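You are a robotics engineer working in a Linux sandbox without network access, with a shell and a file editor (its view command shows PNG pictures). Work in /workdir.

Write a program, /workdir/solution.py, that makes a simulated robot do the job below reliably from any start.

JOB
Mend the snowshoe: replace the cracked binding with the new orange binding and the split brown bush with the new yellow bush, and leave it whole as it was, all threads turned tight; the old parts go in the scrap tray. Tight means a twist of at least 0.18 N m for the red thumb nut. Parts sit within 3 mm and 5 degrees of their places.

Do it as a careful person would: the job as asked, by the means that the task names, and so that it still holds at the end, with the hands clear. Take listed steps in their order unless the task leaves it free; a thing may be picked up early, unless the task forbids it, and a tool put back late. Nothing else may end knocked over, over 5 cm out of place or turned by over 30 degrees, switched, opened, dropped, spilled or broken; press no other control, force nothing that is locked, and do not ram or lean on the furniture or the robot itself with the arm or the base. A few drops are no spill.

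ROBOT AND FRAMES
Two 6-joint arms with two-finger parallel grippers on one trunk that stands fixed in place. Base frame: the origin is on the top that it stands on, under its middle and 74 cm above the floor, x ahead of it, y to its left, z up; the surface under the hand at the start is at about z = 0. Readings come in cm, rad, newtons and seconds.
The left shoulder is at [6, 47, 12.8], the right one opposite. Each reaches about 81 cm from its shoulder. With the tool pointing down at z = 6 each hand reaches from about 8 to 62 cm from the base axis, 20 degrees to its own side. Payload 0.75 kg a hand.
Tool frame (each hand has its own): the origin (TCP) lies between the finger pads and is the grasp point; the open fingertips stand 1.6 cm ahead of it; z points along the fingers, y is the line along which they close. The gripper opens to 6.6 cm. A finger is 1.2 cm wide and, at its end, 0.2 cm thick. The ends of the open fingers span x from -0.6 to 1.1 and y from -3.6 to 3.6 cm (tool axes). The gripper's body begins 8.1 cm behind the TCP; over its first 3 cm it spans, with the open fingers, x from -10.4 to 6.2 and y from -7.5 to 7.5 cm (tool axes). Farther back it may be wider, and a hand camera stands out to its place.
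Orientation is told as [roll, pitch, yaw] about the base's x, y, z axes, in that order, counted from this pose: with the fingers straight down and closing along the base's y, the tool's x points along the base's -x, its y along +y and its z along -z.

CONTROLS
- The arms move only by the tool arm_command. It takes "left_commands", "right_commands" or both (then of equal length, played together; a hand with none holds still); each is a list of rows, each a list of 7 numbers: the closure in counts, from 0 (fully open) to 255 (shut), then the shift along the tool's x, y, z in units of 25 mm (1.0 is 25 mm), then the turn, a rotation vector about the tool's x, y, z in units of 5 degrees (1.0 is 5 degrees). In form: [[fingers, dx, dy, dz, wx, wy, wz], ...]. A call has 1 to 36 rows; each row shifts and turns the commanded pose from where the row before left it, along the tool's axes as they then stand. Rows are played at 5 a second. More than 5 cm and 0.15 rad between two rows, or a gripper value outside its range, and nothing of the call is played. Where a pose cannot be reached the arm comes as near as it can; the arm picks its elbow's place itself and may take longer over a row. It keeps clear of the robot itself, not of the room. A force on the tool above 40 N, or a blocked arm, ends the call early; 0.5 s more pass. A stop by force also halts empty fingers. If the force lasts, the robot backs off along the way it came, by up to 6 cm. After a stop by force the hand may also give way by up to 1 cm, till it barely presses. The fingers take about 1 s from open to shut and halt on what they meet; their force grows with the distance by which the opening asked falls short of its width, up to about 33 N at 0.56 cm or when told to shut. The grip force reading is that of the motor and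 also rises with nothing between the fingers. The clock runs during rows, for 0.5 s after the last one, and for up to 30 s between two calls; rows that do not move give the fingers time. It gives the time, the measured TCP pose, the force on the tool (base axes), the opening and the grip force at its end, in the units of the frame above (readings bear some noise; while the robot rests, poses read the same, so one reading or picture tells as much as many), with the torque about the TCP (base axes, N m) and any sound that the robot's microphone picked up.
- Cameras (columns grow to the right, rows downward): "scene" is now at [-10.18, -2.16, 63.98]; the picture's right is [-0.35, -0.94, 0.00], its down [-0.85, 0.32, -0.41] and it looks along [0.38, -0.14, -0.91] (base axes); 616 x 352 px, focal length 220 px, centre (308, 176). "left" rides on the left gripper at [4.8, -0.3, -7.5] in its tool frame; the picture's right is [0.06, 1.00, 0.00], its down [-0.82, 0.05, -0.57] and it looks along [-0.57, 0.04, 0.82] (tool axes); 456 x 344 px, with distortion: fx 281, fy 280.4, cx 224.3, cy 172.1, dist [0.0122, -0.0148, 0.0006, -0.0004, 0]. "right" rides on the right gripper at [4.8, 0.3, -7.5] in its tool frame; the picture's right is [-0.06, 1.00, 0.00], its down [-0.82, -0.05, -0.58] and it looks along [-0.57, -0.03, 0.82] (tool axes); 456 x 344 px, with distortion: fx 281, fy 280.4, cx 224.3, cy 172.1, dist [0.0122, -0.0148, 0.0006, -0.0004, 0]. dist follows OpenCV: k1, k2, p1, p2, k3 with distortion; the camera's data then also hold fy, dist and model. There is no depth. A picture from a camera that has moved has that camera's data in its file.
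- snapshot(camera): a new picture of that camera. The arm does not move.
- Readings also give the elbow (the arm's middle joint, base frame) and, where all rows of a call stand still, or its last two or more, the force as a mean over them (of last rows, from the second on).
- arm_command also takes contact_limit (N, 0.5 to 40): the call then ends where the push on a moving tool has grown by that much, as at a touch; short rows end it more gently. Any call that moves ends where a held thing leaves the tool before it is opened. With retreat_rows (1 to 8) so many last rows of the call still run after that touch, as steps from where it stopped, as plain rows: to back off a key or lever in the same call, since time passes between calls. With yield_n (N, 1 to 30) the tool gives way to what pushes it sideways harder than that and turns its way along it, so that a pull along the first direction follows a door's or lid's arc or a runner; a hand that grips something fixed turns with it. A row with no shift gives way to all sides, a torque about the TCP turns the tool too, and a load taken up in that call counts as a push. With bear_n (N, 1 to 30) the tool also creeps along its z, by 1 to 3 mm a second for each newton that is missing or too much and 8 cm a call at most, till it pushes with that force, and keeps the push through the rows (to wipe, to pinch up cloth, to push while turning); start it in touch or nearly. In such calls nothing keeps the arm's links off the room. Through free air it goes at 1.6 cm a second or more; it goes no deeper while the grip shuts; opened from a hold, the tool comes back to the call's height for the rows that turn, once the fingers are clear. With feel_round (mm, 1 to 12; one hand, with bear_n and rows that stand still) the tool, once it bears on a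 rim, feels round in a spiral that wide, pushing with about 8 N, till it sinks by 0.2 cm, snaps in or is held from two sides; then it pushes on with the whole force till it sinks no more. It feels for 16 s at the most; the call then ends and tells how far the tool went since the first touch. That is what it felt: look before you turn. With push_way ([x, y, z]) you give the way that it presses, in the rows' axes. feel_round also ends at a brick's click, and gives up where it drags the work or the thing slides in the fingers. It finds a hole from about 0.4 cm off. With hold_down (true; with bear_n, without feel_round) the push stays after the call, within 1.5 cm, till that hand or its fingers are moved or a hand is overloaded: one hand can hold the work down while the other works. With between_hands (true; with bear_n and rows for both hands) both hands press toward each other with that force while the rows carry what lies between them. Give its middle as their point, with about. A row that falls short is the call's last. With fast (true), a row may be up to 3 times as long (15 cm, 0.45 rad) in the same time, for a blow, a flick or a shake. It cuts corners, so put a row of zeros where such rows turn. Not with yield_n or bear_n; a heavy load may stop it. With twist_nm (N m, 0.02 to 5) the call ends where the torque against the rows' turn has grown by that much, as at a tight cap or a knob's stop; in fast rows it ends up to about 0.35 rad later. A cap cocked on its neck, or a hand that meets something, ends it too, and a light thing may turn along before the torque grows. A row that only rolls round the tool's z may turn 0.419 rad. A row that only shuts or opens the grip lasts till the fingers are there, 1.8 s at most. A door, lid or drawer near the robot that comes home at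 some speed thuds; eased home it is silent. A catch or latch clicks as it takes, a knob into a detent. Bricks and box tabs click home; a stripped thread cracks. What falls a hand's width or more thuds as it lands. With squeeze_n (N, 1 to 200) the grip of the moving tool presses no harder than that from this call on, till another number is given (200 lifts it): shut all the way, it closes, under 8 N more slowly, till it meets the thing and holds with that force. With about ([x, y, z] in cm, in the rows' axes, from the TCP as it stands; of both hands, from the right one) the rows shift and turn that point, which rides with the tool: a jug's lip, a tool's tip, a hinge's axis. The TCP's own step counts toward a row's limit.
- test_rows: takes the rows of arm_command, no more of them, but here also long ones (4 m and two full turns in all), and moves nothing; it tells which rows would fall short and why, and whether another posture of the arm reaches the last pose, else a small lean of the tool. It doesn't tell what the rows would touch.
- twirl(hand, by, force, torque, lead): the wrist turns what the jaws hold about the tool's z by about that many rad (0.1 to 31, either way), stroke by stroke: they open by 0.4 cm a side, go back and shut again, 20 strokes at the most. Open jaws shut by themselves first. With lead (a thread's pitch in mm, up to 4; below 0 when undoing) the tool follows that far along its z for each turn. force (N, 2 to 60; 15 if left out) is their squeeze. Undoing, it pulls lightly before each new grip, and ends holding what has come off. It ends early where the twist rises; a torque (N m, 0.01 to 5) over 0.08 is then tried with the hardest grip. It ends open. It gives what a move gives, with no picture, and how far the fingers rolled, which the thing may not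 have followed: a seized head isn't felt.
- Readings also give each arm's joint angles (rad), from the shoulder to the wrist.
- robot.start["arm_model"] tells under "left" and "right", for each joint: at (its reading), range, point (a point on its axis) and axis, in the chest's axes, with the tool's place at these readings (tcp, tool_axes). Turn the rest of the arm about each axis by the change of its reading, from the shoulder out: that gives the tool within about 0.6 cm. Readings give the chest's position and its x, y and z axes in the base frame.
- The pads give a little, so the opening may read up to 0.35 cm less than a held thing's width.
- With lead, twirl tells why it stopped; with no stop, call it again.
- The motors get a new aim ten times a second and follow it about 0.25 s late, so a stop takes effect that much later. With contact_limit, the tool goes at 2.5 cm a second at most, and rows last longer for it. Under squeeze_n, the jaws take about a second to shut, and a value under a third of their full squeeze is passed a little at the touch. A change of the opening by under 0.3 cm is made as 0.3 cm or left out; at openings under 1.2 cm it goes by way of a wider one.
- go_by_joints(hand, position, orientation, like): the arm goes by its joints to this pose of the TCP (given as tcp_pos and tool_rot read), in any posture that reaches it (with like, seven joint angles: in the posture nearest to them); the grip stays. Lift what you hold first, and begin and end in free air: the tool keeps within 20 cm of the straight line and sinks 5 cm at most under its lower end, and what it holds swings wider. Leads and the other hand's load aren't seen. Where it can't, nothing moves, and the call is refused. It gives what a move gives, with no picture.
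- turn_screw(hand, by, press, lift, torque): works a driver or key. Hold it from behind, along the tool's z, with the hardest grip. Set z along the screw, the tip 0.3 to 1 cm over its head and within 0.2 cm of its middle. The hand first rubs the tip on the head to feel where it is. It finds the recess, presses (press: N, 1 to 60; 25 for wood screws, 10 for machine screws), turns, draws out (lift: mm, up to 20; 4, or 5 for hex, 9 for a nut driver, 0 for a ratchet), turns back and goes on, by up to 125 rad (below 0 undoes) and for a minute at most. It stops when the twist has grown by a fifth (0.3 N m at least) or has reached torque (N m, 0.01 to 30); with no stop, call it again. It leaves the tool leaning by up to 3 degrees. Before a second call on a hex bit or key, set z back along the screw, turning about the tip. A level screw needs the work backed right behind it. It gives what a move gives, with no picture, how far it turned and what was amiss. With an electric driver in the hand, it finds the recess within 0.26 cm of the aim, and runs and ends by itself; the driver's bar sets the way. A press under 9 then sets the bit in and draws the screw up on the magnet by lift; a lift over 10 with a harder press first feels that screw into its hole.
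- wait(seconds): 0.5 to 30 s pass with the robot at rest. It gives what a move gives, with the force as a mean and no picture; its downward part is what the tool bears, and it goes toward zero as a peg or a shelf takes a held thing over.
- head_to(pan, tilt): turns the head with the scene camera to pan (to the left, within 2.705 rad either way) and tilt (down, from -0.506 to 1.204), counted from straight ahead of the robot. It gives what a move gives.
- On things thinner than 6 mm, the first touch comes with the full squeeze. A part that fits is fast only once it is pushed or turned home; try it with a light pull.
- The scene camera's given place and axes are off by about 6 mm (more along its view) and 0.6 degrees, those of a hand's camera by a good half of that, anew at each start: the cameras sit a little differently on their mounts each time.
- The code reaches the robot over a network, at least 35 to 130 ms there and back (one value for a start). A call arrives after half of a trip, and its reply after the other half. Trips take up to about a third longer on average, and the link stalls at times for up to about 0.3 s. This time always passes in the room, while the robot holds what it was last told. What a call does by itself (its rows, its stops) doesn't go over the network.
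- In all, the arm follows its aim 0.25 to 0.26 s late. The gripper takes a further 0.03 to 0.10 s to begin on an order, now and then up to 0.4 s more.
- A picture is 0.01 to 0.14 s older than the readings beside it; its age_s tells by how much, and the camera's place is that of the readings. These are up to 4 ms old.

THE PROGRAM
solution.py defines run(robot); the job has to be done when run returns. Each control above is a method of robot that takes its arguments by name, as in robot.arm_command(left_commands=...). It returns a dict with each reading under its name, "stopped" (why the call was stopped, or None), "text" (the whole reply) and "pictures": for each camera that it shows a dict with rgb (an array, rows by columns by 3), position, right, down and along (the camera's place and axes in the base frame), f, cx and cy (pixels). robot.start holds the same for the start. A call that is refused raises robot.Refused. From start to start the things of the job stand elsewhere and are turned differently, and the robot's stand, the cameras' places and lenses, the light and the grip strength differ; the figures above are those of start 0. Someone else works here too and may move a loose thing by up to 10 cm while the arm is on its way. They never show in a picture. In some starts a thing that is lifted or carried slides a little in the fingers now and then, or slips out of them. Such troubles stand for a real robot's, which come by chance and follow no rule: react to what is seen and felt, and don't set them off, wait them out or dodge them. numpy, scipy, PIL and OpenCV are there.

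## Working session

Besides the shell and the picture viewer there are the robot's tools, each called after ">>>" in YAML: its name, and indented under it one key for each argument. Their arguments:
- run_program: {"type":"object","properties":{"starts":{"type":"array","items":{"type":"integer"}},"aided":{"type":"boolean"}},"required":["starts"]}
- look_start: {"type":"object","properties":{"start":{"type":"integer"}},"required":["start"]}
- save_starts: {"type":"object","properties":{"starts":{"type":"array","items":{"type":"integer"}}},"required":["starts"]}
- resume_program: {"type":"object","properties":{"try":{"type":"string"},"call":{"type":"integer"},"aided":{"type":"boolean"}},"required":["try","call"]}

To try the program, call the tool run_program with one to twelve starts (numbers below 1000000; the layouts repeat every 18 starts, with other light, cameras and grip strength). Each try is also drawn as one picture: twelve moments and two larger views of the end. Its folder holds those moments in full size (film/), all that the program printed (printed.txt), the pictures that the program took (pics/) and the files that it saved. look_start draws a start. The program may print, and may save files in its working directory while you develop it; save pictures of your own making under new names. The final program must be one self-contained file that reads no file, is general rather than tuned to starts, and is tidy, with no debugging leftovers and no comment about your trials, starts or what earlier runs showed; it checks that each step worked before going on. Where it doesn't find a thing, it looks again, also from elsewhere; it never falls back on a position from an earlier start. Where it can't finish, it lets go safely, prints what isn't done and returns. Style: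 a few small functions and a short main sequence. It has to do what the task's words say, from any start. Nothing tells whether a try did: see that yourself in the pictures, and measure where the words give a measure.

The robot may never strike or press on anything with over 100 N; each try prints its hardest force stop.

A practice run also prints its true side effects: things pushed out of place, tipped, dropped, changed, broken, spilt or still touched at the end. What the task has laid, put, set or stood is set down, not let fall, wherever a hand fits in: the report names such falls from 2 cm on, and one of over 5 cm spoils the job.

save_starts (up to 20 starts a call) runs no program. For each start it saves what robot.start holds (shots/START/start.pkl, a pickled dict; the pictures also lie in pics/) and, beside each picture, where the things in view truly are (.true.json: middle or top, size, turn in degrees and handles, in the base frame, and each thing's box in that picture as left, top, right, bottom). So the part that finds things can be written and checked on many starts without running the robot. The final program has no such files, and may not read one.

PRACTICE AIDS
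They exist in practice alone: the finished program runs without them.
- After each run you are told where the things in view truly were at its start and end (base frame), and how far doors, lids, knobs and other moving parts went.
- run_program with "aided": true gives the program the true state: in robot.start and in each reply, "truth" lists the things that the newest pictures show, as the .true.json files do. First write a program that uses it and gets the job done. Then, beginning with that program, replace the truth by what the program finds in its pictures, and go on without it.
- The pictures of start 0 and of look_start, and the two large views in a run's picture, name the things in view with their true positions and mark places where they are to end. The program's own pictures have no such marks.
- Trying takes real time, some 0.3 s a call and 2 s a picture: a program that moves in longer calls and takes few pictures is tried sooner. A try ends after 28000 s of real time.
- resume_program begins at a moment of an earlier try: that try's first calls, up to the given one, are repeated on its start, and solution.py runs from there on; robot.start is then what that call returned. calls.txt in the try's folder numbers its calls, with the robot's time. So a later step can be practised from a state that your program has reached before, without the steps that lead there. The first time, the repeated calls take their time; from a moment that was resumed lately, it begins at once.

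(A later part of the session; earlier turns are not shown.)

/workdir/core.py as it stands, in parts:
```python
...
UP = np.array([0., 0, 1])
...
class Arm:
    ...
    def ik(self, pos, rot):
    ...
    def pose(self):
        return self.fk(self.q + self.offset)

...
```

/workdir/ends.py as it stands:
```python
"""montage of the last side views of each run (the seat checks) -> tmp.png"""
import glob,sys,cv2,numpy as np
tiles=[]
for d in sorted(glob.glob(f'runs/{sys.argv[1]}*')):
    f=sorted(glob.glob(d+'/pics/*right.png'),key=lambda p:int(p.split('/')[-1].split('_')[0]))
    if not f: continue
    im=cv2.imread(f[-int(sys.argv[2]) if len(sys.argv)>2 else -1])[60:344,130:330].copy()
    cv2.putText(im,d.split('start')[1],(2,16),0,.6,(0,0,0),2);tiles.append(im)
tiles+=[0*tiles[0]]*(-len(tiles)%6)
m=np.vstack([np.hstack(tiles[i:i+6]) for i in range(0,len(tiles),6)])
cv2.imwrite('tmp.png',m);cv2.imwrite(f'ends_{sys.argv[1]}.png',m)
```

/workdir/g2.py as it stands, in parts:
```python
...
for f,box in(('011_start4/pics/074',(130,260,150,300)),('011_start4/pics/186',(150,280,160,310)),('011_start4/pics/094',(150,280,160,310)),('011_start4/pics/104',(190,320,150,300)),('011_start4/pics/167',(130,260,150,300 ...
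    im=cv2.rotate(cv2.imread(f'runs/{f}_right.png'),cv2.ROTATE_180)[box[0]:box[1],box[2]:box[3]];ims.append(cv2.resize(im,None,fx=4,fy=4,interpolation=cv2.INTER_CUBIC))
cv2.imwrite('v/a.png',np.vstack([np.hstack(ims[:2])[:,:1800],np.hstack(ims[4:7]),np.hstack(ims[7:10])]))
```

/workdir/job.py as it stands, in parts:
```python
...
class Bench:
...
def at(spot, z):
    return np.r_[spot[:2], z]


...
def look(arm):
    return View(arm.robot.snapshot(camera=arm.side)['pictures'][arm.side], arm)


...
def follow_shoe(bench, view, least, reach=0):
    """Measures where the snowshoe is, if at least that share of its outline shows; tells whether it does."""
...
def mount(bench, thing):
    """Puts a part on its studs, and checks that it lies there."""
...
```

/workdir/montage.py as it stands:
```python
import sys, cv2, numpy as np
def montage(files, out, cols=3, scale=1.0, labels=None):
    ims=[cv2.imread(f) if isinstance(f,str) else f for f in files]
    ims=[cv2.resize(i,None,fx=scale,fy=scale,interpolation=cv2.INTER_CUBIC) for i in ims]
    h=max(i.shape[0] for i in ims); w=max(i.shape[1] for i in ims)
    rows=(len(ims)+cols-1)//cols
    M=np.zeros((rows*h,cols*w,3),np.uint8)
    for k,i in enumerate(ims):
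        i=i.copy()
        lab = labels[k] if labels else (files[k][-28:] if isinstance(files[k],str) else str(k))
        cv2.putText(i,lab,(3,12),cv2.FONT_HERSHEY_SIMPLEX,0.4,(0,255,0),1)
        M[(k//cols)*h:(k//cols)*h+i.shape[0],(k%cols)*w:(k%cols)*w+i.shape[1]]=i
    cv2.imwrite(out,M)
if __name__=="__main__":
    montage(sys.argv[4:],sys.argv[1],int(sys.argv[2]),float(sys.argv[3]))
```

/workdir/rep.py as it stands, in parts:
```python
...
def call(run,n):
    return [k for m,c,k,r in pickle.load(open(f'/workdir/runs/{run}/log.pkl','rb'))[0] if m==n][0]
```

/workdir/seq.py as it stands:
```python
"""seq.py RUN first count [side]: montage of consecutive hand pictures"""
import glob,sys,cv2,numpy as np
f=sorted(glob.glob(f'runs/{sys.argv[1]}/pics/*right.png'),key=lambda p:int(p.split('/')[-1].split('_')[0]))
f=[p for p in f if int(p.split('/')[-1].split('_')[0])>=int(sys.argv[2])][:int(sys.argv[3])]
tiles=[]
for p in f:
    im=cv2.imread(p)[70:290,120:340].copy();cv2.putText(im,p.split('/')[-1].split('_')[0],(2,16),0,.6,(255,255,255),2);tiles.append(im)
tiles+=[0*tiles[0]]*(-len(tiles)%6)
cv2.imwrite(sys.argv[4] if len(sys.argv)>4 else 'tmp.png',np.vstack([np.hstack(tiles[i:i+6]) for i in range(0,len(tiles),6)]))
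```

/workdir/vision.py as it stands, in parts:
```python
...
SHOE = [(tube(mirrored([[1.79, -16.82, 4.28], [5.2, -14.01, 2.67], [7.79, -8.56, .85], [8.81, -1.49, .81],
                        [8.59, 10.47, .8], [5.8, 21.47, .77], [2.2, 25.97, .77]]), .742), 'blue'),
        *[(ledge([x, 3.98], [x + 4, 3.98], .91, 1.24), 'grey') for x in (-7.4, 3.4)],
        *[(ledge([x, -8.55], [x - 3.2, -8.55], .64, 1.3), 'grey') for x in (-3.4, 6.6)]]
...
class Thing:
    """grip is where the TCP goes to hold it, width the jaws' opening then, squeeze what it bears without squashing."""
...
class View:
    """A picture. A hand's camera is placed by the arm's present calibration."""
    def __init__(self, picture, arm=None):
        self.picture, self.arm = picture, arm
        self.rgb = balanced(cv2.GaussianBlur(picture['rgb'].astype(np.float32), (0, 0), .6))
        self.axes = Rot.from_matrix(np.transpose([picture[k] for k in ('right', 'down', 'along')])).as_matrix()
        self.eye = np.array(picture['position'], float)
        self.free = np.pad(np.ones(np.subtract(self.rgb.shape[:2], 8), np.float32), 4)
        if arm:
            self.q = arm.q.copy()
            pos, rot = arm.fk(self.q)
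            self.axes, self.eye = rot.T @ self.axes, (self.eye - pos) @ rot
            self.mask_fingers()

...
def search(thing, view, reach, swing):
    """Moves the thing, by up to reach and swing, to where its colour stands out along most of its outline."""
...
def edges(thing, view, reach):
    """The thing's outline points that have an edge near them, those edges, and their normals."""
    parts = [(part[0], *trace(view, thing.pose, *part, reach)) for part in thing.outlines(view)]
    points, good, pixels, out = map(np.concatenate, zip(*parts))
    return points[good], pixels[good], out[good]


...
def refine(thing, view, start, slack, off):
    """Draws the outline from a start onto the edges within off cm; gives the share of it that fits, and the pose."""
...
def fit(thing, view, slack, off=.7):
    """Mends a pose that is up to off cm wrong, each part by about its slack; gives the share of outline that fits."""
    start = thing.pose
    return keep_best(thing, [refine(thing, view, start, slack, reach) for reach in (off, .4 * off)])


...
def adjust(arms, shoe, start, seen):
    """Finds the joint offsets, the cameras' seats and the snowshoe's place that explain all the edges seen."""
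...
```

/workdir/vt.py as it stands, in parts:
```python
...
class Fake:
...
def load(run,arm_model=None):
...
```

>>> run_program:
  starts: [316,317,318,319,320,321,322,323,324,325,326,327]

```text
start 316: the program ran to its end; ended at 1149 s after 655 calls; force stops 0; side effects: none; picture: runs/060_start316/film.png
truly, at the start (base frame, cm): orange binding middle [23.2, -31.9, 2.7], turned -169.0 degrees; yellow bush middle [42.8, 0.5, 3.1], turned -90.0 degrees; new yellow bush middle [16.4, -11.8, 0.6], turned -88.0 degrees; red thumb nut middle [42.8, 0.5, 4.4], turned -90.0 degrees; red thumb nut middle [31.2, 0.5, 4.4], turned -90.0 degrees; cracked binding middle [37.0, 4.0, 4.7], turned -90.0 degrees; split brown bush middle [31.2, 0.5, 3.1], turned -90.0 degrees; scrap tray top [35.6, 43.1, 0.4], turned -94.0 degrees; blue snowshoe middle [37.0, 5.1, 2.5], turned -90.0 degrees; scrap tray middle [35.6, 43.1, 1.8], turned -94.0 degrees; snowshoe leaflet middle [65.7, 0.4, 13.3], turned -100.0 degrees
truly, at the end (base frame, cm): orange binding middle [36.7, 3.9, 4.7], turned -90.0 degrees; yellow bush middle [42.3, 0.2, 3.1], turned -106.0 degrees; new yellow bush middle [30.7, 0.3, 3.1], turned 1.0 degrees; red thumb nut middle [42.3, 0.3, 4.4], turned 162.0 degrees; red thumb nut middle [30.7, 0.4, 4.4], turned 145.0 degrees; cracked binding middle [35.4, 43.2, 3.1], turned 177.0 degrees; split brown bush middle [40.5, 36.9, 1.0], turned 177.0 degrees; scrap tray top [35.6, 43.1, 0.4], turned -94.0 degrees; scrap tray middle [35.6, 43.1, 1.8], turned -94.0 degrees
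The snowshoe is mended.

start 317: the program ran to its end; ended at 1141 s after 635 calls; force stops 0; side effects: none; picture: runs/060_start317/film.png
truly, at the start (base frame, cm): orange binding middle [52.1, -43.8, 2.7], turned 5.0 degrees; yellow bush middle [42.8, -14.5, 3.1], turned -90.0 degrees; new yellow bush middle [21.3, -20.2, 0.6], turned 171.0 degrees; red thumb nut middle [42.8, -14.5, 4.4], turned -90.0 degrees; red thumb nut middle [31.2, -14.5, 4.4], turned -90.0 degrees; cracked binding middle [37.0, -11.0, 4.7], turned -90.0 degrees; split brown bush middle [31.2, -14.5, 3.1], turned -90.0 degrees; scrap tray top [37.4, 26.4, 0.4], turned -87.0 degrees; blue snowshoe middle [37.0, -9.9, 2.5], turned -90.0 degrees; scrap tray middle [37.4, 26.4, 1.8], turned -87.0 degrees; snowshoe leaflet middle [66.3, -4.8, 13.3], turned -87.0 degrees
truly, at the end (base frame, cm): orange binding middle [38.0, -11.4, 4.7], turned -88.0 degrees; red thumb nut middle [44.1, -14.6, 4.4], turned 174.0 degrees; red thumb nut middle [32.5, -15.1, 4.4], turned 170.0 degrees; cracked binding middle [37.6, 26.3, 3.1], turned -177.0 degrees; split brown bush middle [43.2, 20.6, 1.0], turned -177.0 degrees; scrap tray top [37.5, 26.4, 0.4], turned -87.0 degrees; scrap tray middle [37.5, 26.4, 1.8], turned -87.0 degrees; blue snowshoe middle [38.1, -10.2, 2.5], turned -88.0 degrees
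The snowshoe is mended.

start 318: the program ran to its end; ended at 1157 s after 674 calls; force stops 0; side effects: none; picture: runs/060_start318/film.png
truly, at the start (base frame, cm): orange binding middle [57.1, -48.0, 2.7], turned 61.0 degrees; yellow bush middle [42.8, -14.5, 3.1], turned -90.0 degrees; new yellow bush middle [23.5, -12.6, 0.6], turned 52.0 degrees; red thumb nut middle [42.8, -14.5, 4.4], turned -90.0 degrees; red thumb nut middle [31.2, -14.5, 4.4], turned -90.0 degrees; cracked binding middle [37.0, -11.0, 4.7], turned -90.0 degrees; split brown bush middle [31.2, -14.5, 3.1], turned -90.0 degrees; scrap tray top [34.5, 27.8, 0.4], turned -87.0 degrees; blue snowshoe middle [37.0, -9.9, 2.5], turned -90.0 degrees; scrap tray middle [34.5, 27.8, 1.8], turned -87.0 degrees; snowshoe leaflet middle [68.0, 1.9, 13.3], turned -91.0 degrees
truly, at the end (base frame, cm): orange binding middle [37.7, -11.6, 4.7], turned -91.0 degrees; red thumb nut middle [43.3, -15.3, 4.4], turned 156.0 degrees; red thumb nut middle [31.7, -15.1, 4.4], turned 155.0 degrees; cracked binding middle [34.8, 27.9, 3.1], turned -177.0 degrees; split brown bush middle [40.4, 22.0, 1.0], turned -177.0 degrees; scrap tray top [34.5, 27.8, 0.4], turned -87.0 degrees; scrap tray middle [34.5, 27.8, 1.8], turned -87.0 degrees; blue snowshoe middle [37.6, -10.6, 2.5], turned -91.0 degrees
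Trying again: the orange binding slipped out.
The snowshoe is mended.

start 319: the program ran to its end; ended at 1101 s after 640 calls; force stops 0; side effects: none; picture: runs/060_start319/film.png
truly, at the start (base frame, cm): orange binding middle [54.0, -44.9, 2.7], turned 4.0 degrees; yellow bush middle [42.8, -14.5, 3.1], turned -90.0 degrees; new yellow bush middle [18.3, -35.0, 0.6], turned 121.0 degrees; red thumb nut middle [42.8, -14.5, 4.4], turned -90.0 degrees; red thumb nut middle [31.2, -14.5, 4.4], turned -90.0 degrees; cracked binding middle [37.0, -11.0, 4.7], turned -90.0 degrees; split brown bush middle [31.2, -14.5, 3.1], turned -90.0 degrees; scrap tray top [42.2, 29.0, 0.4], turned -71.0 degrees; scrap tray middle [42.2, 29.0, 1.8], turned -71.0 degrees; blue snowshoe middle [37.0, -9.9, 2.5], turned -90.0 degrees
truly, at the end (base frame, cm): orange binding middle [37.4, -11.6, 4.7], turned -88.0 degrees; red thumb nut middle [43.4, -14.9, 4.4], turned 162.0 degrees; red thumb nut middle [31.8, -15.2, 4.4], turned 154.0 degrees; cracked binding middle [42.1, 28.9, 3.1], turned -161.0 degrees; split brown bush middle [49.8, 24.8, 1.0], turned -161.0 degrees; scrap tray top [42.2, 29.0, 0.4], turned -71.0 degrees; scrap tray middle [42.2, 29.0, 1.8], turned -71.0 degrees; blue snowshoe middle [37.5, -10.4, 2.5], turned -89.0 degrees
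The snowshoe is mended.

start 320: the program ran to its end; ended at 1117 s after 639 calls; force stops 0; side effects: none; picture: runs/060_start320/film.png
truly, at the start (base frame, cm): orange binding middle [25.6, -32.2, 2.7], turned -5.0 degrees; new yellow bush middle [19.4, -2.8, 0.6], turned 76.0 degrees; red thumb nut middle [42.8, 0.5, 4.4], turned -90.0 degrees; red thumb nut middle [31.2, 0.5, 4.4], turned -90.0 degrees; cracked binding middle [37.0, 4.0, 4.7], turned -90.0 degrees; split brown bush middle [31.2, 0.5, 3.1], turned -90.0 degrees; scrap tray top [39.3, 44.1, 0.4], turned -102.0 degrees; blue snowshoe middle [37.0, 5.1, 2.5], turned -90.0 degrees; snowshoe leaflet middle [62.4, 6.0, 13.3], turned -92.0 degrees; scrap tray middle [39.3, 44.1, 1.8], turned -102.0 degrees
truly, at the end (base frame, cm): orange binding middle [36.6, 3.7, 4.7], turned -90.0 degrees; yellow bush middle [42.3, 0.1, 3.1], turned -103.0 degrees; new yellow bush middle [30.8, 0.2, 3.1], turned 74.0 degrees; red thumb nut middle [42.4, 0.1, 4.4], turned 156.0 degrees; red thumb nut middle [30.8, 0.1, 4.4], turned 138.0 degrees; cracked binding middle [39.2, 44.2, 3.1], turned 167.0 degrees; split brown bush middle [43.3, 36.8, 1.0], turned 168.0 degrees; scrap tray top [39.3, 44.1, 0.4], turned -102.0 degrees; scrap tray middle [39.3, 44.1, 1.8], turned -102.0 degrees
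The snowshoe is mended.

start 321: the program ran to its end; ended at 1173 s after 691 calls; force stops 0; side effects: none; picture: runs/060_start321/film.png
truly, at the start (base frame, cm): orange binding middle [35.1, -42.3, 2.7], turned 159.0 degrees; yellow bush middle [42.8, -9.5, 3.1], turned -90.0 degrees; new yellow bush middle [14.5, -18.9, 0.6], turned -56.0 degrees; red thumb nut middle [42.8, -9.5, 4.4], turned -90.0 degrees; red thumb nut middle [31.2, -9.5, 4.4], turned -90.0 degrees; cracked binding middle [37.0, -6.0, 4.7], turned -90.0 degrees; split brown bush middle [31.2, -9.5, 3.1], turned -90.0 degrees; scrap tray top [31.6, 29.8, 0.4], turned -90.0 degrees; blue snowshoe middle [37.0, -4.9, 2.5], turned -90.0 degrees; snowshoe leaflet middle [60.9, -10.6, 13.3], turned -90.0 degrees; scrap tray middle [31.6, 29.8, 1.8], turned -90.0 degrees
truly, at the end (base frame, cm): orange binding middle [36.4, -6.2, 4.7], turned -92.0 degrees; red thumb nut middle [42.1, -9.8, 4.4], turned 141.0 degrees; red thumb nut middle [30.5, -9.4, 4.4], turned 153.0 degrees; cracked binding middle [30.6, 30.2, 3.1], turned 180.0 degrees; split brown bush middle [35.9, 23.8, 1.0], turned -149.0 degrees; scrap tray top [30.6, 29.9, 0.4], turned -90.0 degrees; scrap tray middle [30.6, 29.9, 1.8], turned -90.0 degrees
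Trying again: the split bush is not under the hand.
Trying again: the nut is not between the fingers.
The snowshoe is mended.

start 322: the program ran to its end; ended at 1114 s after 630 calls; force stops 0; side effects: none; picture: runs/060_start322/film.png
truly, at the start (base frame, cm): orange binding middle [34.2, -46.2, 2.7], turned 66.0 degrees; new yellow bush middle [19.2, -35.4, 0.6], turned 154.0 degrees; red thumb nut middle [42.8, -14.5, 4.4], turned -90.0 degrees; red thumb nut middle [31.2, -14.5, 4.4], turned -90.0 degrees; cracked binding middle [37.0, -11.0, 4.7], turned -90.0 degrees; scrap tray top [24.5, 26.0, 0.4], turned -89.0 degrees; scrap tray middle [24.5, 26.0, 1.8], turned -89.0 degrees; blue snowshoe middle [37.0, -9.9, 2.5], turned -90.0 degrees
truly, at the end (base frame, cm): orange binding middle [37.7, -11.4, 4.7], turned -89.0 degrees; red thumb nut middle [43.4, -14.8, 4.4], turned 165.0 degrees; red thumb nut middle [31.8, -14.9, 4.4], turned 160.0 degrees; cracked binding middle [24.5, 26.0, 3.1], turned -180.0 degrees; split brown bush middle [30.0, 20.0, 1.0], turned -179.0 degrees; scrap tray top [24.5, 26.0, 0.4], turned -89.0 degrees; scrap tray middle [24.5, 26.0, 1.8], turned -89.0 degrees; blue snowshoe middle [37.6, -10.2, 2.5], turned -89.0 degrees
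The snowshoe is mended.

start 323: the program ran to its end; ended at 1087 s after 637 calls; force stops 0; side effects: none; picture: runs/060_start323/film.png
truly, at the start (base frame, cm): orange binding middle [44.9, -52.5, 2.7], turned -83.0 degrees; yellow bush middle [37.8, -19.5, 3.1], turned -90.0 degrees; new yellow bush middle [10.8, -19.3, 0.6], turned -137.0 degrees; red thumb nut middle [37.8, -19.5, 4.4], turned -90.0 degrees; red thumb nut middle [26.2, -19.5, 4.4], turned -90.0 degrees; cracked binding middle [32.0, -16.0, 4.7], turned -90.0 degrees; scrap tray top [35.6, 24.4, 0.4], turned -81.0 degrees; scrap tray middle [35.6, 24.4, 1.8], turned -81.0 degrees; blue snowshoe middle [32.0, -14.9, 2.5], turned -90.0 degrees; snowshoe leaflet middle [59.5, -11.3, 13.3], turned -77.0 degrees
truly, at the end (base frame, cm): orange binding middle [32.4, -16.4, 4.7], turned -90.0 degrees; red thumb nut middle [38.1, -20.0, 4.4], turned 150.0 degrees; red thumb nut middle [26.5, -20.0, 4.4], turned 160.0 degrees; cracked binding middle [35.7, 24.4, 3.1], turned -171.0 degrees; split brown bush middle [42.1, 19.4, 1.0], turned -171.0 degrees; scrap tray top [35.6, 24.4, 0.4], turned -81.0 degrees; scrap tray middle [35.6, 24.4, 1.8], turned -81.0 degrees; blue snowshoe middle [32.3, -15.3, 2.5], turned -90.0 degrees
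Trying again: the orange binding is not under the hand.
The snowshoe is mended.

start 324: the program ran to its end; ended at 1093 s after 626 calls; force stops 0; side effects: none; picture: runs/060_start324/film.png
truly, at the start (base frame, cm): orange binding middle [28.1, -45.4, 2.7], turned -144.0 degrees; yellow bush middle [42.8, -9.5, 3.1], turned -90.0 degrees; new yellow bush middle [20.3, -21.4, 0.6], turned -33.0 degrees; red thumb nut middle [42.8, -9.5, 4.4], turned -90.0 degrees; red thumb nut middle [31.2, -9.5, 4.4], turned -90.0 degrees; cracked binding middle [37.0, -6.0, 4.7], turned -90.0 degrees; split brown bush middle [31.2, -9.5, 3.1], turned -90.0 degrees; scrap tray top [46.1, 32.9, 0.4], turned -98.0 degrees; blue snowshoe middle [37.0, -4.9, 2.5], turned -90.0 degrees; scrap tray middle [46.1, 32.9, 1.8], turned -98.0 degrees; snowshoe leaflet middle [63.0, -14.6, 13.3], turned -76.0 degrees
truly, at the end (base frame, cm): orange binding middle [37.3, -6.4, 4.7], turned -90.0 degrees; red thumb nut middle [43.0, -10.1, 4.4], turned 160.0 degrees; red thumb nut middle [31.4, -10.0, 4.4], turned 161.0 degrees; cracked binding middle [46.7, 32.9, 3.1], turned 172.0 degrees; split brown bush middle [51.3, 26.1, 1.0], turned 172.0 degrees; scrap tray top [46.2, 32.9, 0.4], turned -98.0 degrees; scrap tray middle [46.2, 32.9, 1.8], turned -98.0 degrees
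The snowshoe is mended.

start 325: the program ran to its end; ended at 1209 s after 669 calls; force stops 0; side effects: none; picture: runs/060_start325/film.png
truly, at the start (base frame, cm): orange binding middle [35.9, -58.0, 2.7], turned 6.0 degrees; yellow bush middle [37.8, -19.5, 3.1], turned -90.0 degrees; new yellow bush middle [46.2, -18.1, 0.6], turned -11.0 degrees; red thumb nut middle [37.8, -19.5, 4.4], turned -90.0 degrees; red thumb nut middle [26.2, -19.5, 4.4], turned -90.0 degrees; cracked binding middle [32.0, -16.0, 4.7], turned -90.0 degrees; scrap tray top [33.6, 22.8, 0.4], turned -100.0 degrees; scrap tray middle [33.6, 22.8, 1.8], turned -100.0 degrees; snowshoe leaflet middle [61.0, -19.0, 13.3], turned -94.0 degrees; blue snowshoe middle [32.0, -14.9, 2.5], turned -90.0 degrees
truly, at the end (base frame, cm): orange binding middle [32.1, -16.4, 4.7], turned -90.0 degrees; new yellow bush middle [26.1, -19.9, 3.1], turned 164.0 degrees; red thumb nut middle [37.8, -20.0, 4.4], turned 163.0 degrees; red thumb nut middle [26.2, -19.9, 4.4], turned 158.0 degrees; cracked binding middle [33.8, 22.9, 3.1], turned 170.0 degrees; split brown bush middle [38.0, 15.9, 1.0], turned 171.0 degrees; scrap tray top [33.6, 22.8, 0.4], turned -100.0 degrees; scrap tray middle [33.6, 22.8, 1.8], turned -100.0 degrees; blue snowshoe middle [32.0, -15.3, 2.5], turned -90.0 degrees; snowshoe leaflet middle [61.0, -19.0, 13.3], turned -94.0 degrees
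Trying again: the cracked binding slipped out.
Trying again: the orange binding slipped out.
Trying again: the orange binding slipped out.
The snowshoe is mended.

start 326: the program ran to its end; ended at 1044 s after 610 calls; force stops 3, the hardest at 64 N; side effects: none; picture: runs/060_start326/film.png
truly, at the start (base frame, cm): orange binding middle [26.5, -58.2, 2.7], turned -52.0 degrees; new yellow bush middle [22.4, -24.6, 0.6], turned -171.0 degrees; red thumb nut middle [42.8, -19.5, 4.4], turned -90.0 degrees; red thumb nut middle [31.2, -19.5, 4.4], turned -90.0 degrees; cracked binding middle [37.0, -16.0, 4.7], turned -90.0 degrees; split brown bush middle [31.2, -19.5, 3.1], turned -90.0 degrees; scrap tray top [31.0, 22.2, 0.4], turned -83.0 degrees; scrap tray middle [31.0, 22.2, 1.8], turned -83.0 degrees; blue snowshoe middle [37.0, -14.9, 2.5], turned -90.0 degrees
truly, at the end (base frame, cm): orange binding middle [37.3, -16.5, 4.7], turned -90.0 degrees; yellow bush middle [43.1, -20.0, 3.1], turned -99.0 degrees; new yellow bush middle [20.6, -22.3, 1.0], turned 141.0 degrees; red thumb nut middle [43.0, -20.0, 4.4], turned 159.0 degrees; red thumb nut middle [22.3, -30.8, 0.8], turned -177.0 degrees; cracked binding middle [31.1, 22.3, 3.1], turned -174.0 degrees; split brown bush middle [37.3, 16.9, 1.0], turned -173.0 degrees; scrap tray top [31.0, 22.2, 0.4], turned -83.0 degrees; scrap tray middle [31.0, 22.2, 1.8], turned -83.0 degrees; blue snowshoe middle [37.2, -15.3, 2.5], turned -90.0 degrees
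Trying again: the new bush has left its seat.
Trying again: the new bush sits askew in the fingers.
Trying again: the new bush is not under the hand.
Trying again: the new bush is not under the hand.
Trying again: the new bush is not under the hand.
Trying again: the jaws did not shut on the new bush.
Stopped: the new bush is not under the hand. Not done: fit and tighten nuts, put shoe back

start 327: the program ran to its end; ended at 872 s after 473 calls; force stops 0; side effects: snowshoe was pushed out of place; picture: runs/060_start327/film.png
truly, at the start (base frame, cm): orange binding middle [16.3, -28.3, 2.7], turned 68.0 degrees; yellow bush middle [37.8, 5.5, 3.1], turned -90.0 degrees; new yellow bush middle [44.9, -3.6, 0.6], turned 21.0 degrees; red thumb nut middle [37.8, 5.5, 4.4], turned -90.0 degrees; red thumb nut middle [26.2, 5.5, 4.4], turned -90.0 degrees; cracked binding middle [32.0, 9.0, 4.7], turned -90.0 degrees; split brown bush middle [26.2, 5.5, 3.1], turned -90.0 degrees; scrap tray top [44.5, 47.5, 0.4], turned -92.0 degrees; blue snowshoe middle [32.0, 10.1, 2.5], turned -90.0 degrees; snowshoe leaflet middle [60.9, 3.9, 13.3], turned -92.0 degrees; scrap tray middle [44.5, 47.5, 1.8], turned -92.0 degrees
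truly, at the end (base frame, cm): orange binding middle [31.7, -2.4, 4.7], turned -82.0 degrees; yellow bush middle [38.1, -5.8, 3.1], turned -117.0 degrees; new yellow bush middle [26.4, -6.7, 3.1], turned -150.0 degrees; red thumb nut middle [9.4, -14.2, 0.8], turned 179.0 degrees; red thumb nut middle [15.8, -13.6, 0.8], turned 166.0 degrees; cracked binding middle [44.7, 47.5, 3.1], turned 178.0 degrees; split brown bush middle [49.9, 41.3, 1.0], turned 178.0 degrees; scrap tray top [44.5, 47.5, 0.4], turned -92.0 degrees; scrap tray middle [44.5, 47.5, 1.8], turned -92.0 degrees
Trying again: the sound bush has left its seat.
Trying again: the sound bush slipped out.
Trying again: the sound bush slipped out.
Trying again: the sound bush slipped out.
Trying again: the sound bush slipped out.
Trying again: the sound bush slipped out.
Stopped: the sound bush slipped out. Not done: fit and tighten nuts, put shoe back
```

```bash
cd /workdir; for r in 326 327 321; do mkdir -p keep/$r; cp runs/060_start$r/pics/* keep/$r/; done; python3 ends.py 060; cp tmp.png ends_060.png; for r in 326 327; do ls runs/060_start$r/pics | grep right.png | sed 's/_right.png//' | awk '$1>330' | tr '\n' ' '; echo; done
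```

```text
351 353 358 366 372 379 382 384 386 390 397 402 405 410 416 419 421 423 428 435 441 447 450 452 455 457 461 469 473 479 483 485 492 501 511 519 527 536 544 560 564 566 568 570 572 574 576 580 587 601 603 607 612 614 618 623 626 630 635 637 641 650 652 654 658 
332 340 346 352 355 358 360 364 374 379 385 388 390 392 396 404 409 415 418 420 422 424 429 437 439 443 453 455 459 468 470 474 484 491 493 497 507 509 513 
```

View /workdir/ends_060.png

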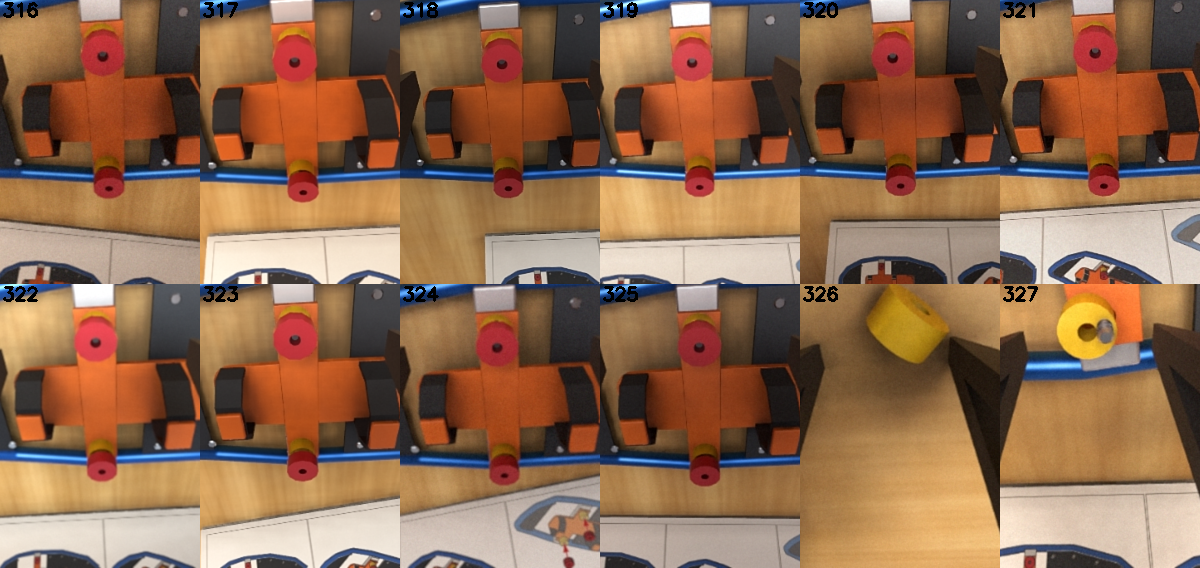

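```bash
cd /workdir && python3 seq.py 060_start327 390 18 a.png; python3 - <<'EOF'
import cv2,numpy as np
tiles=[]
for n in (390,397,402,405,410,416,419,450,452,455,483,485,564,566,570,576,580,587):
    im=cv2.imread(f'/workdir/keep/326/{n}_right.png')[40:260,120:340].copy();cv2.putText(im,str(n),(2,16),0,.6,(255,255,255),2);tiles.append(im)
cv2.imwrite('/workdir/tmp.png',np.vstack([np.hstack(tiles[i:i+6]) for i in range(0,len(tiles),6)]))
EOF
```

```text
(no output)
```

View /workdir/a.png

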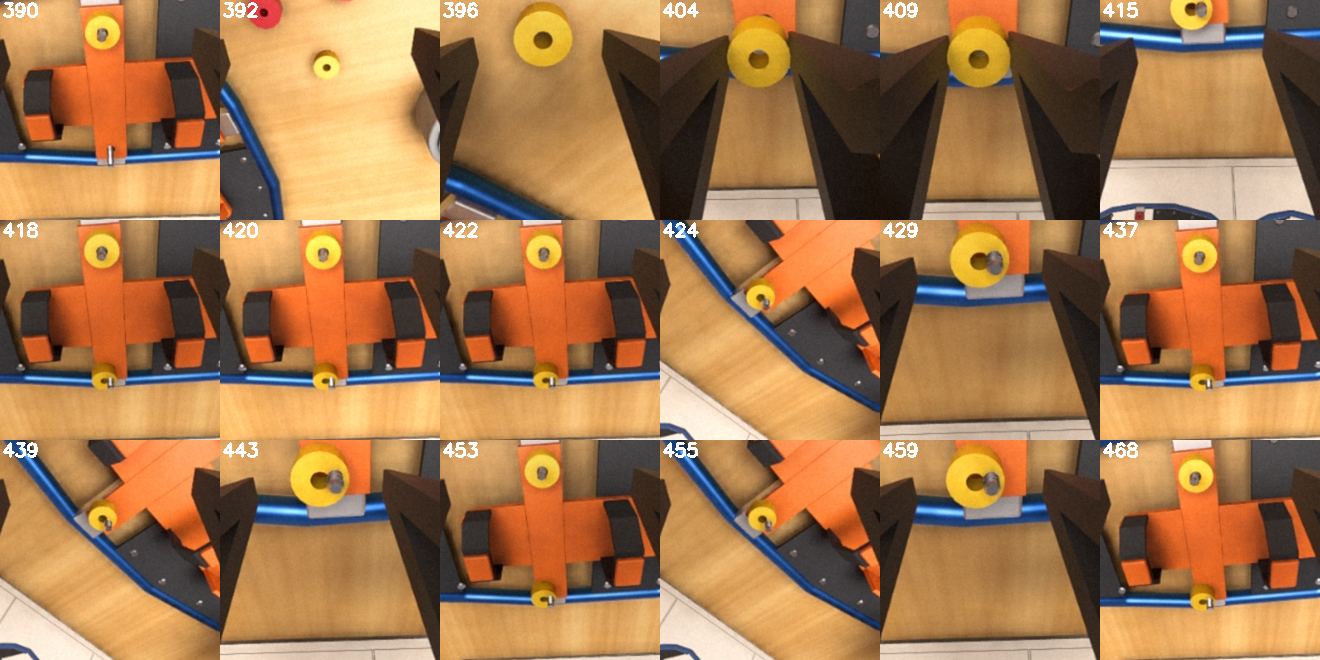

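View /workdir/tmp.png

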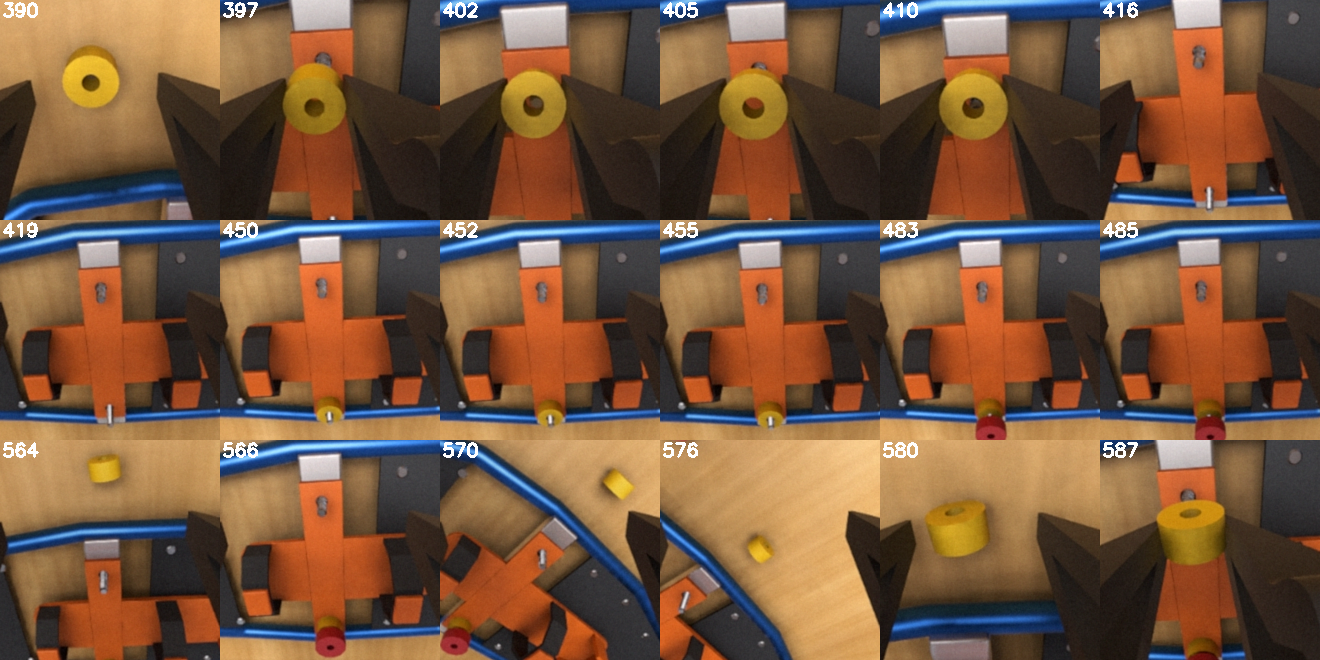

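>>> save_starts:
  starts: [326,327,321]

```text
shots/326: start.pkl, pics/000_scene.true.json, pics/000_right.true.json, pics/000_left.true.json
shots/327: start.pkl, pics/000_scene.true.json, pics/000_right.true.json, pics/000_left.true.json
shots/321: start.pkl, pics/000_scene.true.json, pics/000_right.true.json, pics/000_left.true.json
```

```bash
cd /workdir && cat > un.py <<'EOF'
"""Rebuilds bench and views of an unaided run from its kept pictures: b,view=un(start)"""
import json,pickle,os
from vt import *
import job
def un(start):
    st=pickle.load(open(f'shots/{start}/start.pkl','rb'));b=job.Bench(Fake(st))
    seat={a.side:View(st['pictures'][a.side],a) for a in b.arms}
    def view(n,side='right',gap=6.6):
        f=f'keep/{start}/{n:03d}_{side}';p=json.load(open(f+'.json'));p['rgb']=cv2.imread(f+'.png')[...,::-1].copy()
        if side=='scene': return View(p)
        a=getattr(b,side);ax=Rot.from_matrix(np.transpose([p[k] for k in('right','down','along')])).as_matrix()
        rot=ax@seat[side].axes.T;a.q=a.ik(np.array(p['position'])-rot@seat[side].eye,rot);a.gap=gap
        return View(p,a)
    P=sorted((int(f[:3]),f[4:-4]) for f in os.listdir(f'keep/{start}') if f.endswith('.png') and f[:3]!='000')
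    b.shoe.pose=np.array([35,0,0,0,0,0.]);search(b.shoe,view(*P[0]),25,.5);s0,seen=b.shoe.pose.copy(),[]
    for i,(n,side) in enumerate(P[1:14]):
        v,p=view(n,side),Thing('s',SHOE,b.shoe.pose);search(p,v,*((3,.1) if i not in(0,7) else(6,.2)))
        if fit(p,v,[1,1,2,.06,.06,.05])>.04: seen.append((v,edges(p,v,2)));sc=adjust(b.arms,b.shoe,s0,seen)
    calls=[int(l.split()[0]) for l in open(sorted(glob.glob(f'runs/*_start{start}/calls.txt'))[0]) if 'snapshot' in l]
    b.call=dict(zip([p[0] for p in P],calls))
    return b,view
EOF
python3 - <<'EOF'
from un import *
for s,(sv,ns,after,x,g) in {326:(384,(397,402,405,410),416,-5.8,None),327:(390,(404,409),415,5.8,(30.5,-5.5))}.items():
    b,view=un(s);t=b.new_bush
    if g: b.shoe.pose[:2]=g
    job.follow_shoe(b,view(sv),.17,3);print(s,'shoe',b.shoe.pose,'seat',b.shoe.at(x,0,2.5),'mount',b.right.mount[:3],'calls',[b.call[n] for n in(*ns,after)])
    for n in ns:
        v=view(n,gap=2.05);p,r=b.right.pose;st=np.r_[p+.3*r[:,0]-2*UP,0,0,0];out=[]
        for off in(.7,.28): sh,q=refine(t,v,st,[.2,.2,.15,.02,.02,0],off);out+=[round(float(sh),2),q[:3],np.degrees(q[3:5])]
        print('  ',n,'hand',p,*out)
        if n in(397,405,404):
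            for off in(1,.4): pr=Thing('s',SHOE);print('      shoe',*refine(pr,v,b.shoe.pose,[.5,.5,.03,0,0,.01],off))
    v=view(after,gap=4.5)
    for off in(.7,.28): print('   after',*refine(t,v,np.r_[b.shoe.at(x,0,2.5),0,0,0],[.3,.3,.3,0,0,.03],off))
EOF
```

```text
326 shoe [ 36.52 -20.15   0.     0.     0.    -0.01] seat [ 30.72 -20.12   2.5 ] mount [ 0.09  0.28 -0.08] calls [352, 356, 359, 364, 370]
   397 hand [ 30.92 -20.41   7.52] 0.73 [ 30.8  -20.39   5.61] [ 0.09 -0.36] 0.73 [ 30.79 -20.39   5.62] [ 0.12 -0.41]
      shoe 0.12566844919786097 [ 36.48 -20.14   0.03   0.     0.    -0.01]
      shoe 0.13101604278074866 [ 36.48 -20.14   0.03   0.     0.    -0.01]
   402 hand [ 30.64 -20.16   6.05] 0.49 [ 30.87 -20.24   3.84] [0.   0.28] 0.22 [ 30.45 -20.15   4.22] [ 0.21 -0.23]
   405 hand [ 30.34 -20.14   7.77] 0.29 [ 30.38 -20.16   5.96] [-0.11 -0.18] 0.16 [ 30.14 -20.14   5.87] [0.04 0.07]
      shoe 0.13636363636363635 [ 36.45 -20.16   0.05   0.     0.    -0.01]
      shoe 0.13101604278074866 [ 36.45 -20.16   0.05   0.     0.    -0.01]
   410 hand [ 30.15 -20.11   6.27] 0.18 [ 30.06 -20.12   4.44] [0.04 0.  ] 0.16 [ 29.96 -20.12   4.37] [0.03 0.07]
   after 0.2222222222222222 [ 30.89 -20.18   2.51   0.     0.     0.  ]
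   after 0.2 [ 30.88 -20.18   2.54   0.     0.     0.  ]
327 shoe [31.21 -4.21  0.    0.    0.    0.  ] seat [37.01 -4.19  2.5 ] mount [-0.33  0.03 -0.24] calls [358, 363, 369]
   404 hand [37.1  -4.28  7.35] 0.71 [36.92 -4.29  5.27] [0.49 0.01] 0.71 [36.92 -4.29  5.27] [0.43 0.07]
      shoe 0.06417112299465241 [31.19 -4.2   0.01  0.    0.    0.  ]
      shoe 0.06149732620320856 [31.19 -4.2   0.01  0.    0.    0.  ]
   409 hand [37.17 -4.32  6.2 ] 0.64 [36.99 -4.35  4.13] [ 0.08 -0.19] 0.69 [36.99 -4.34  4.13] [ 0.24 -0.17]
   after 0.6444444444444445 [37.02 -4.86  2.61  0.    0.    0.  ]
   after 0.24444444444444444 [37.03 -4.35  2.61  0.    0.   -0.  ]
```

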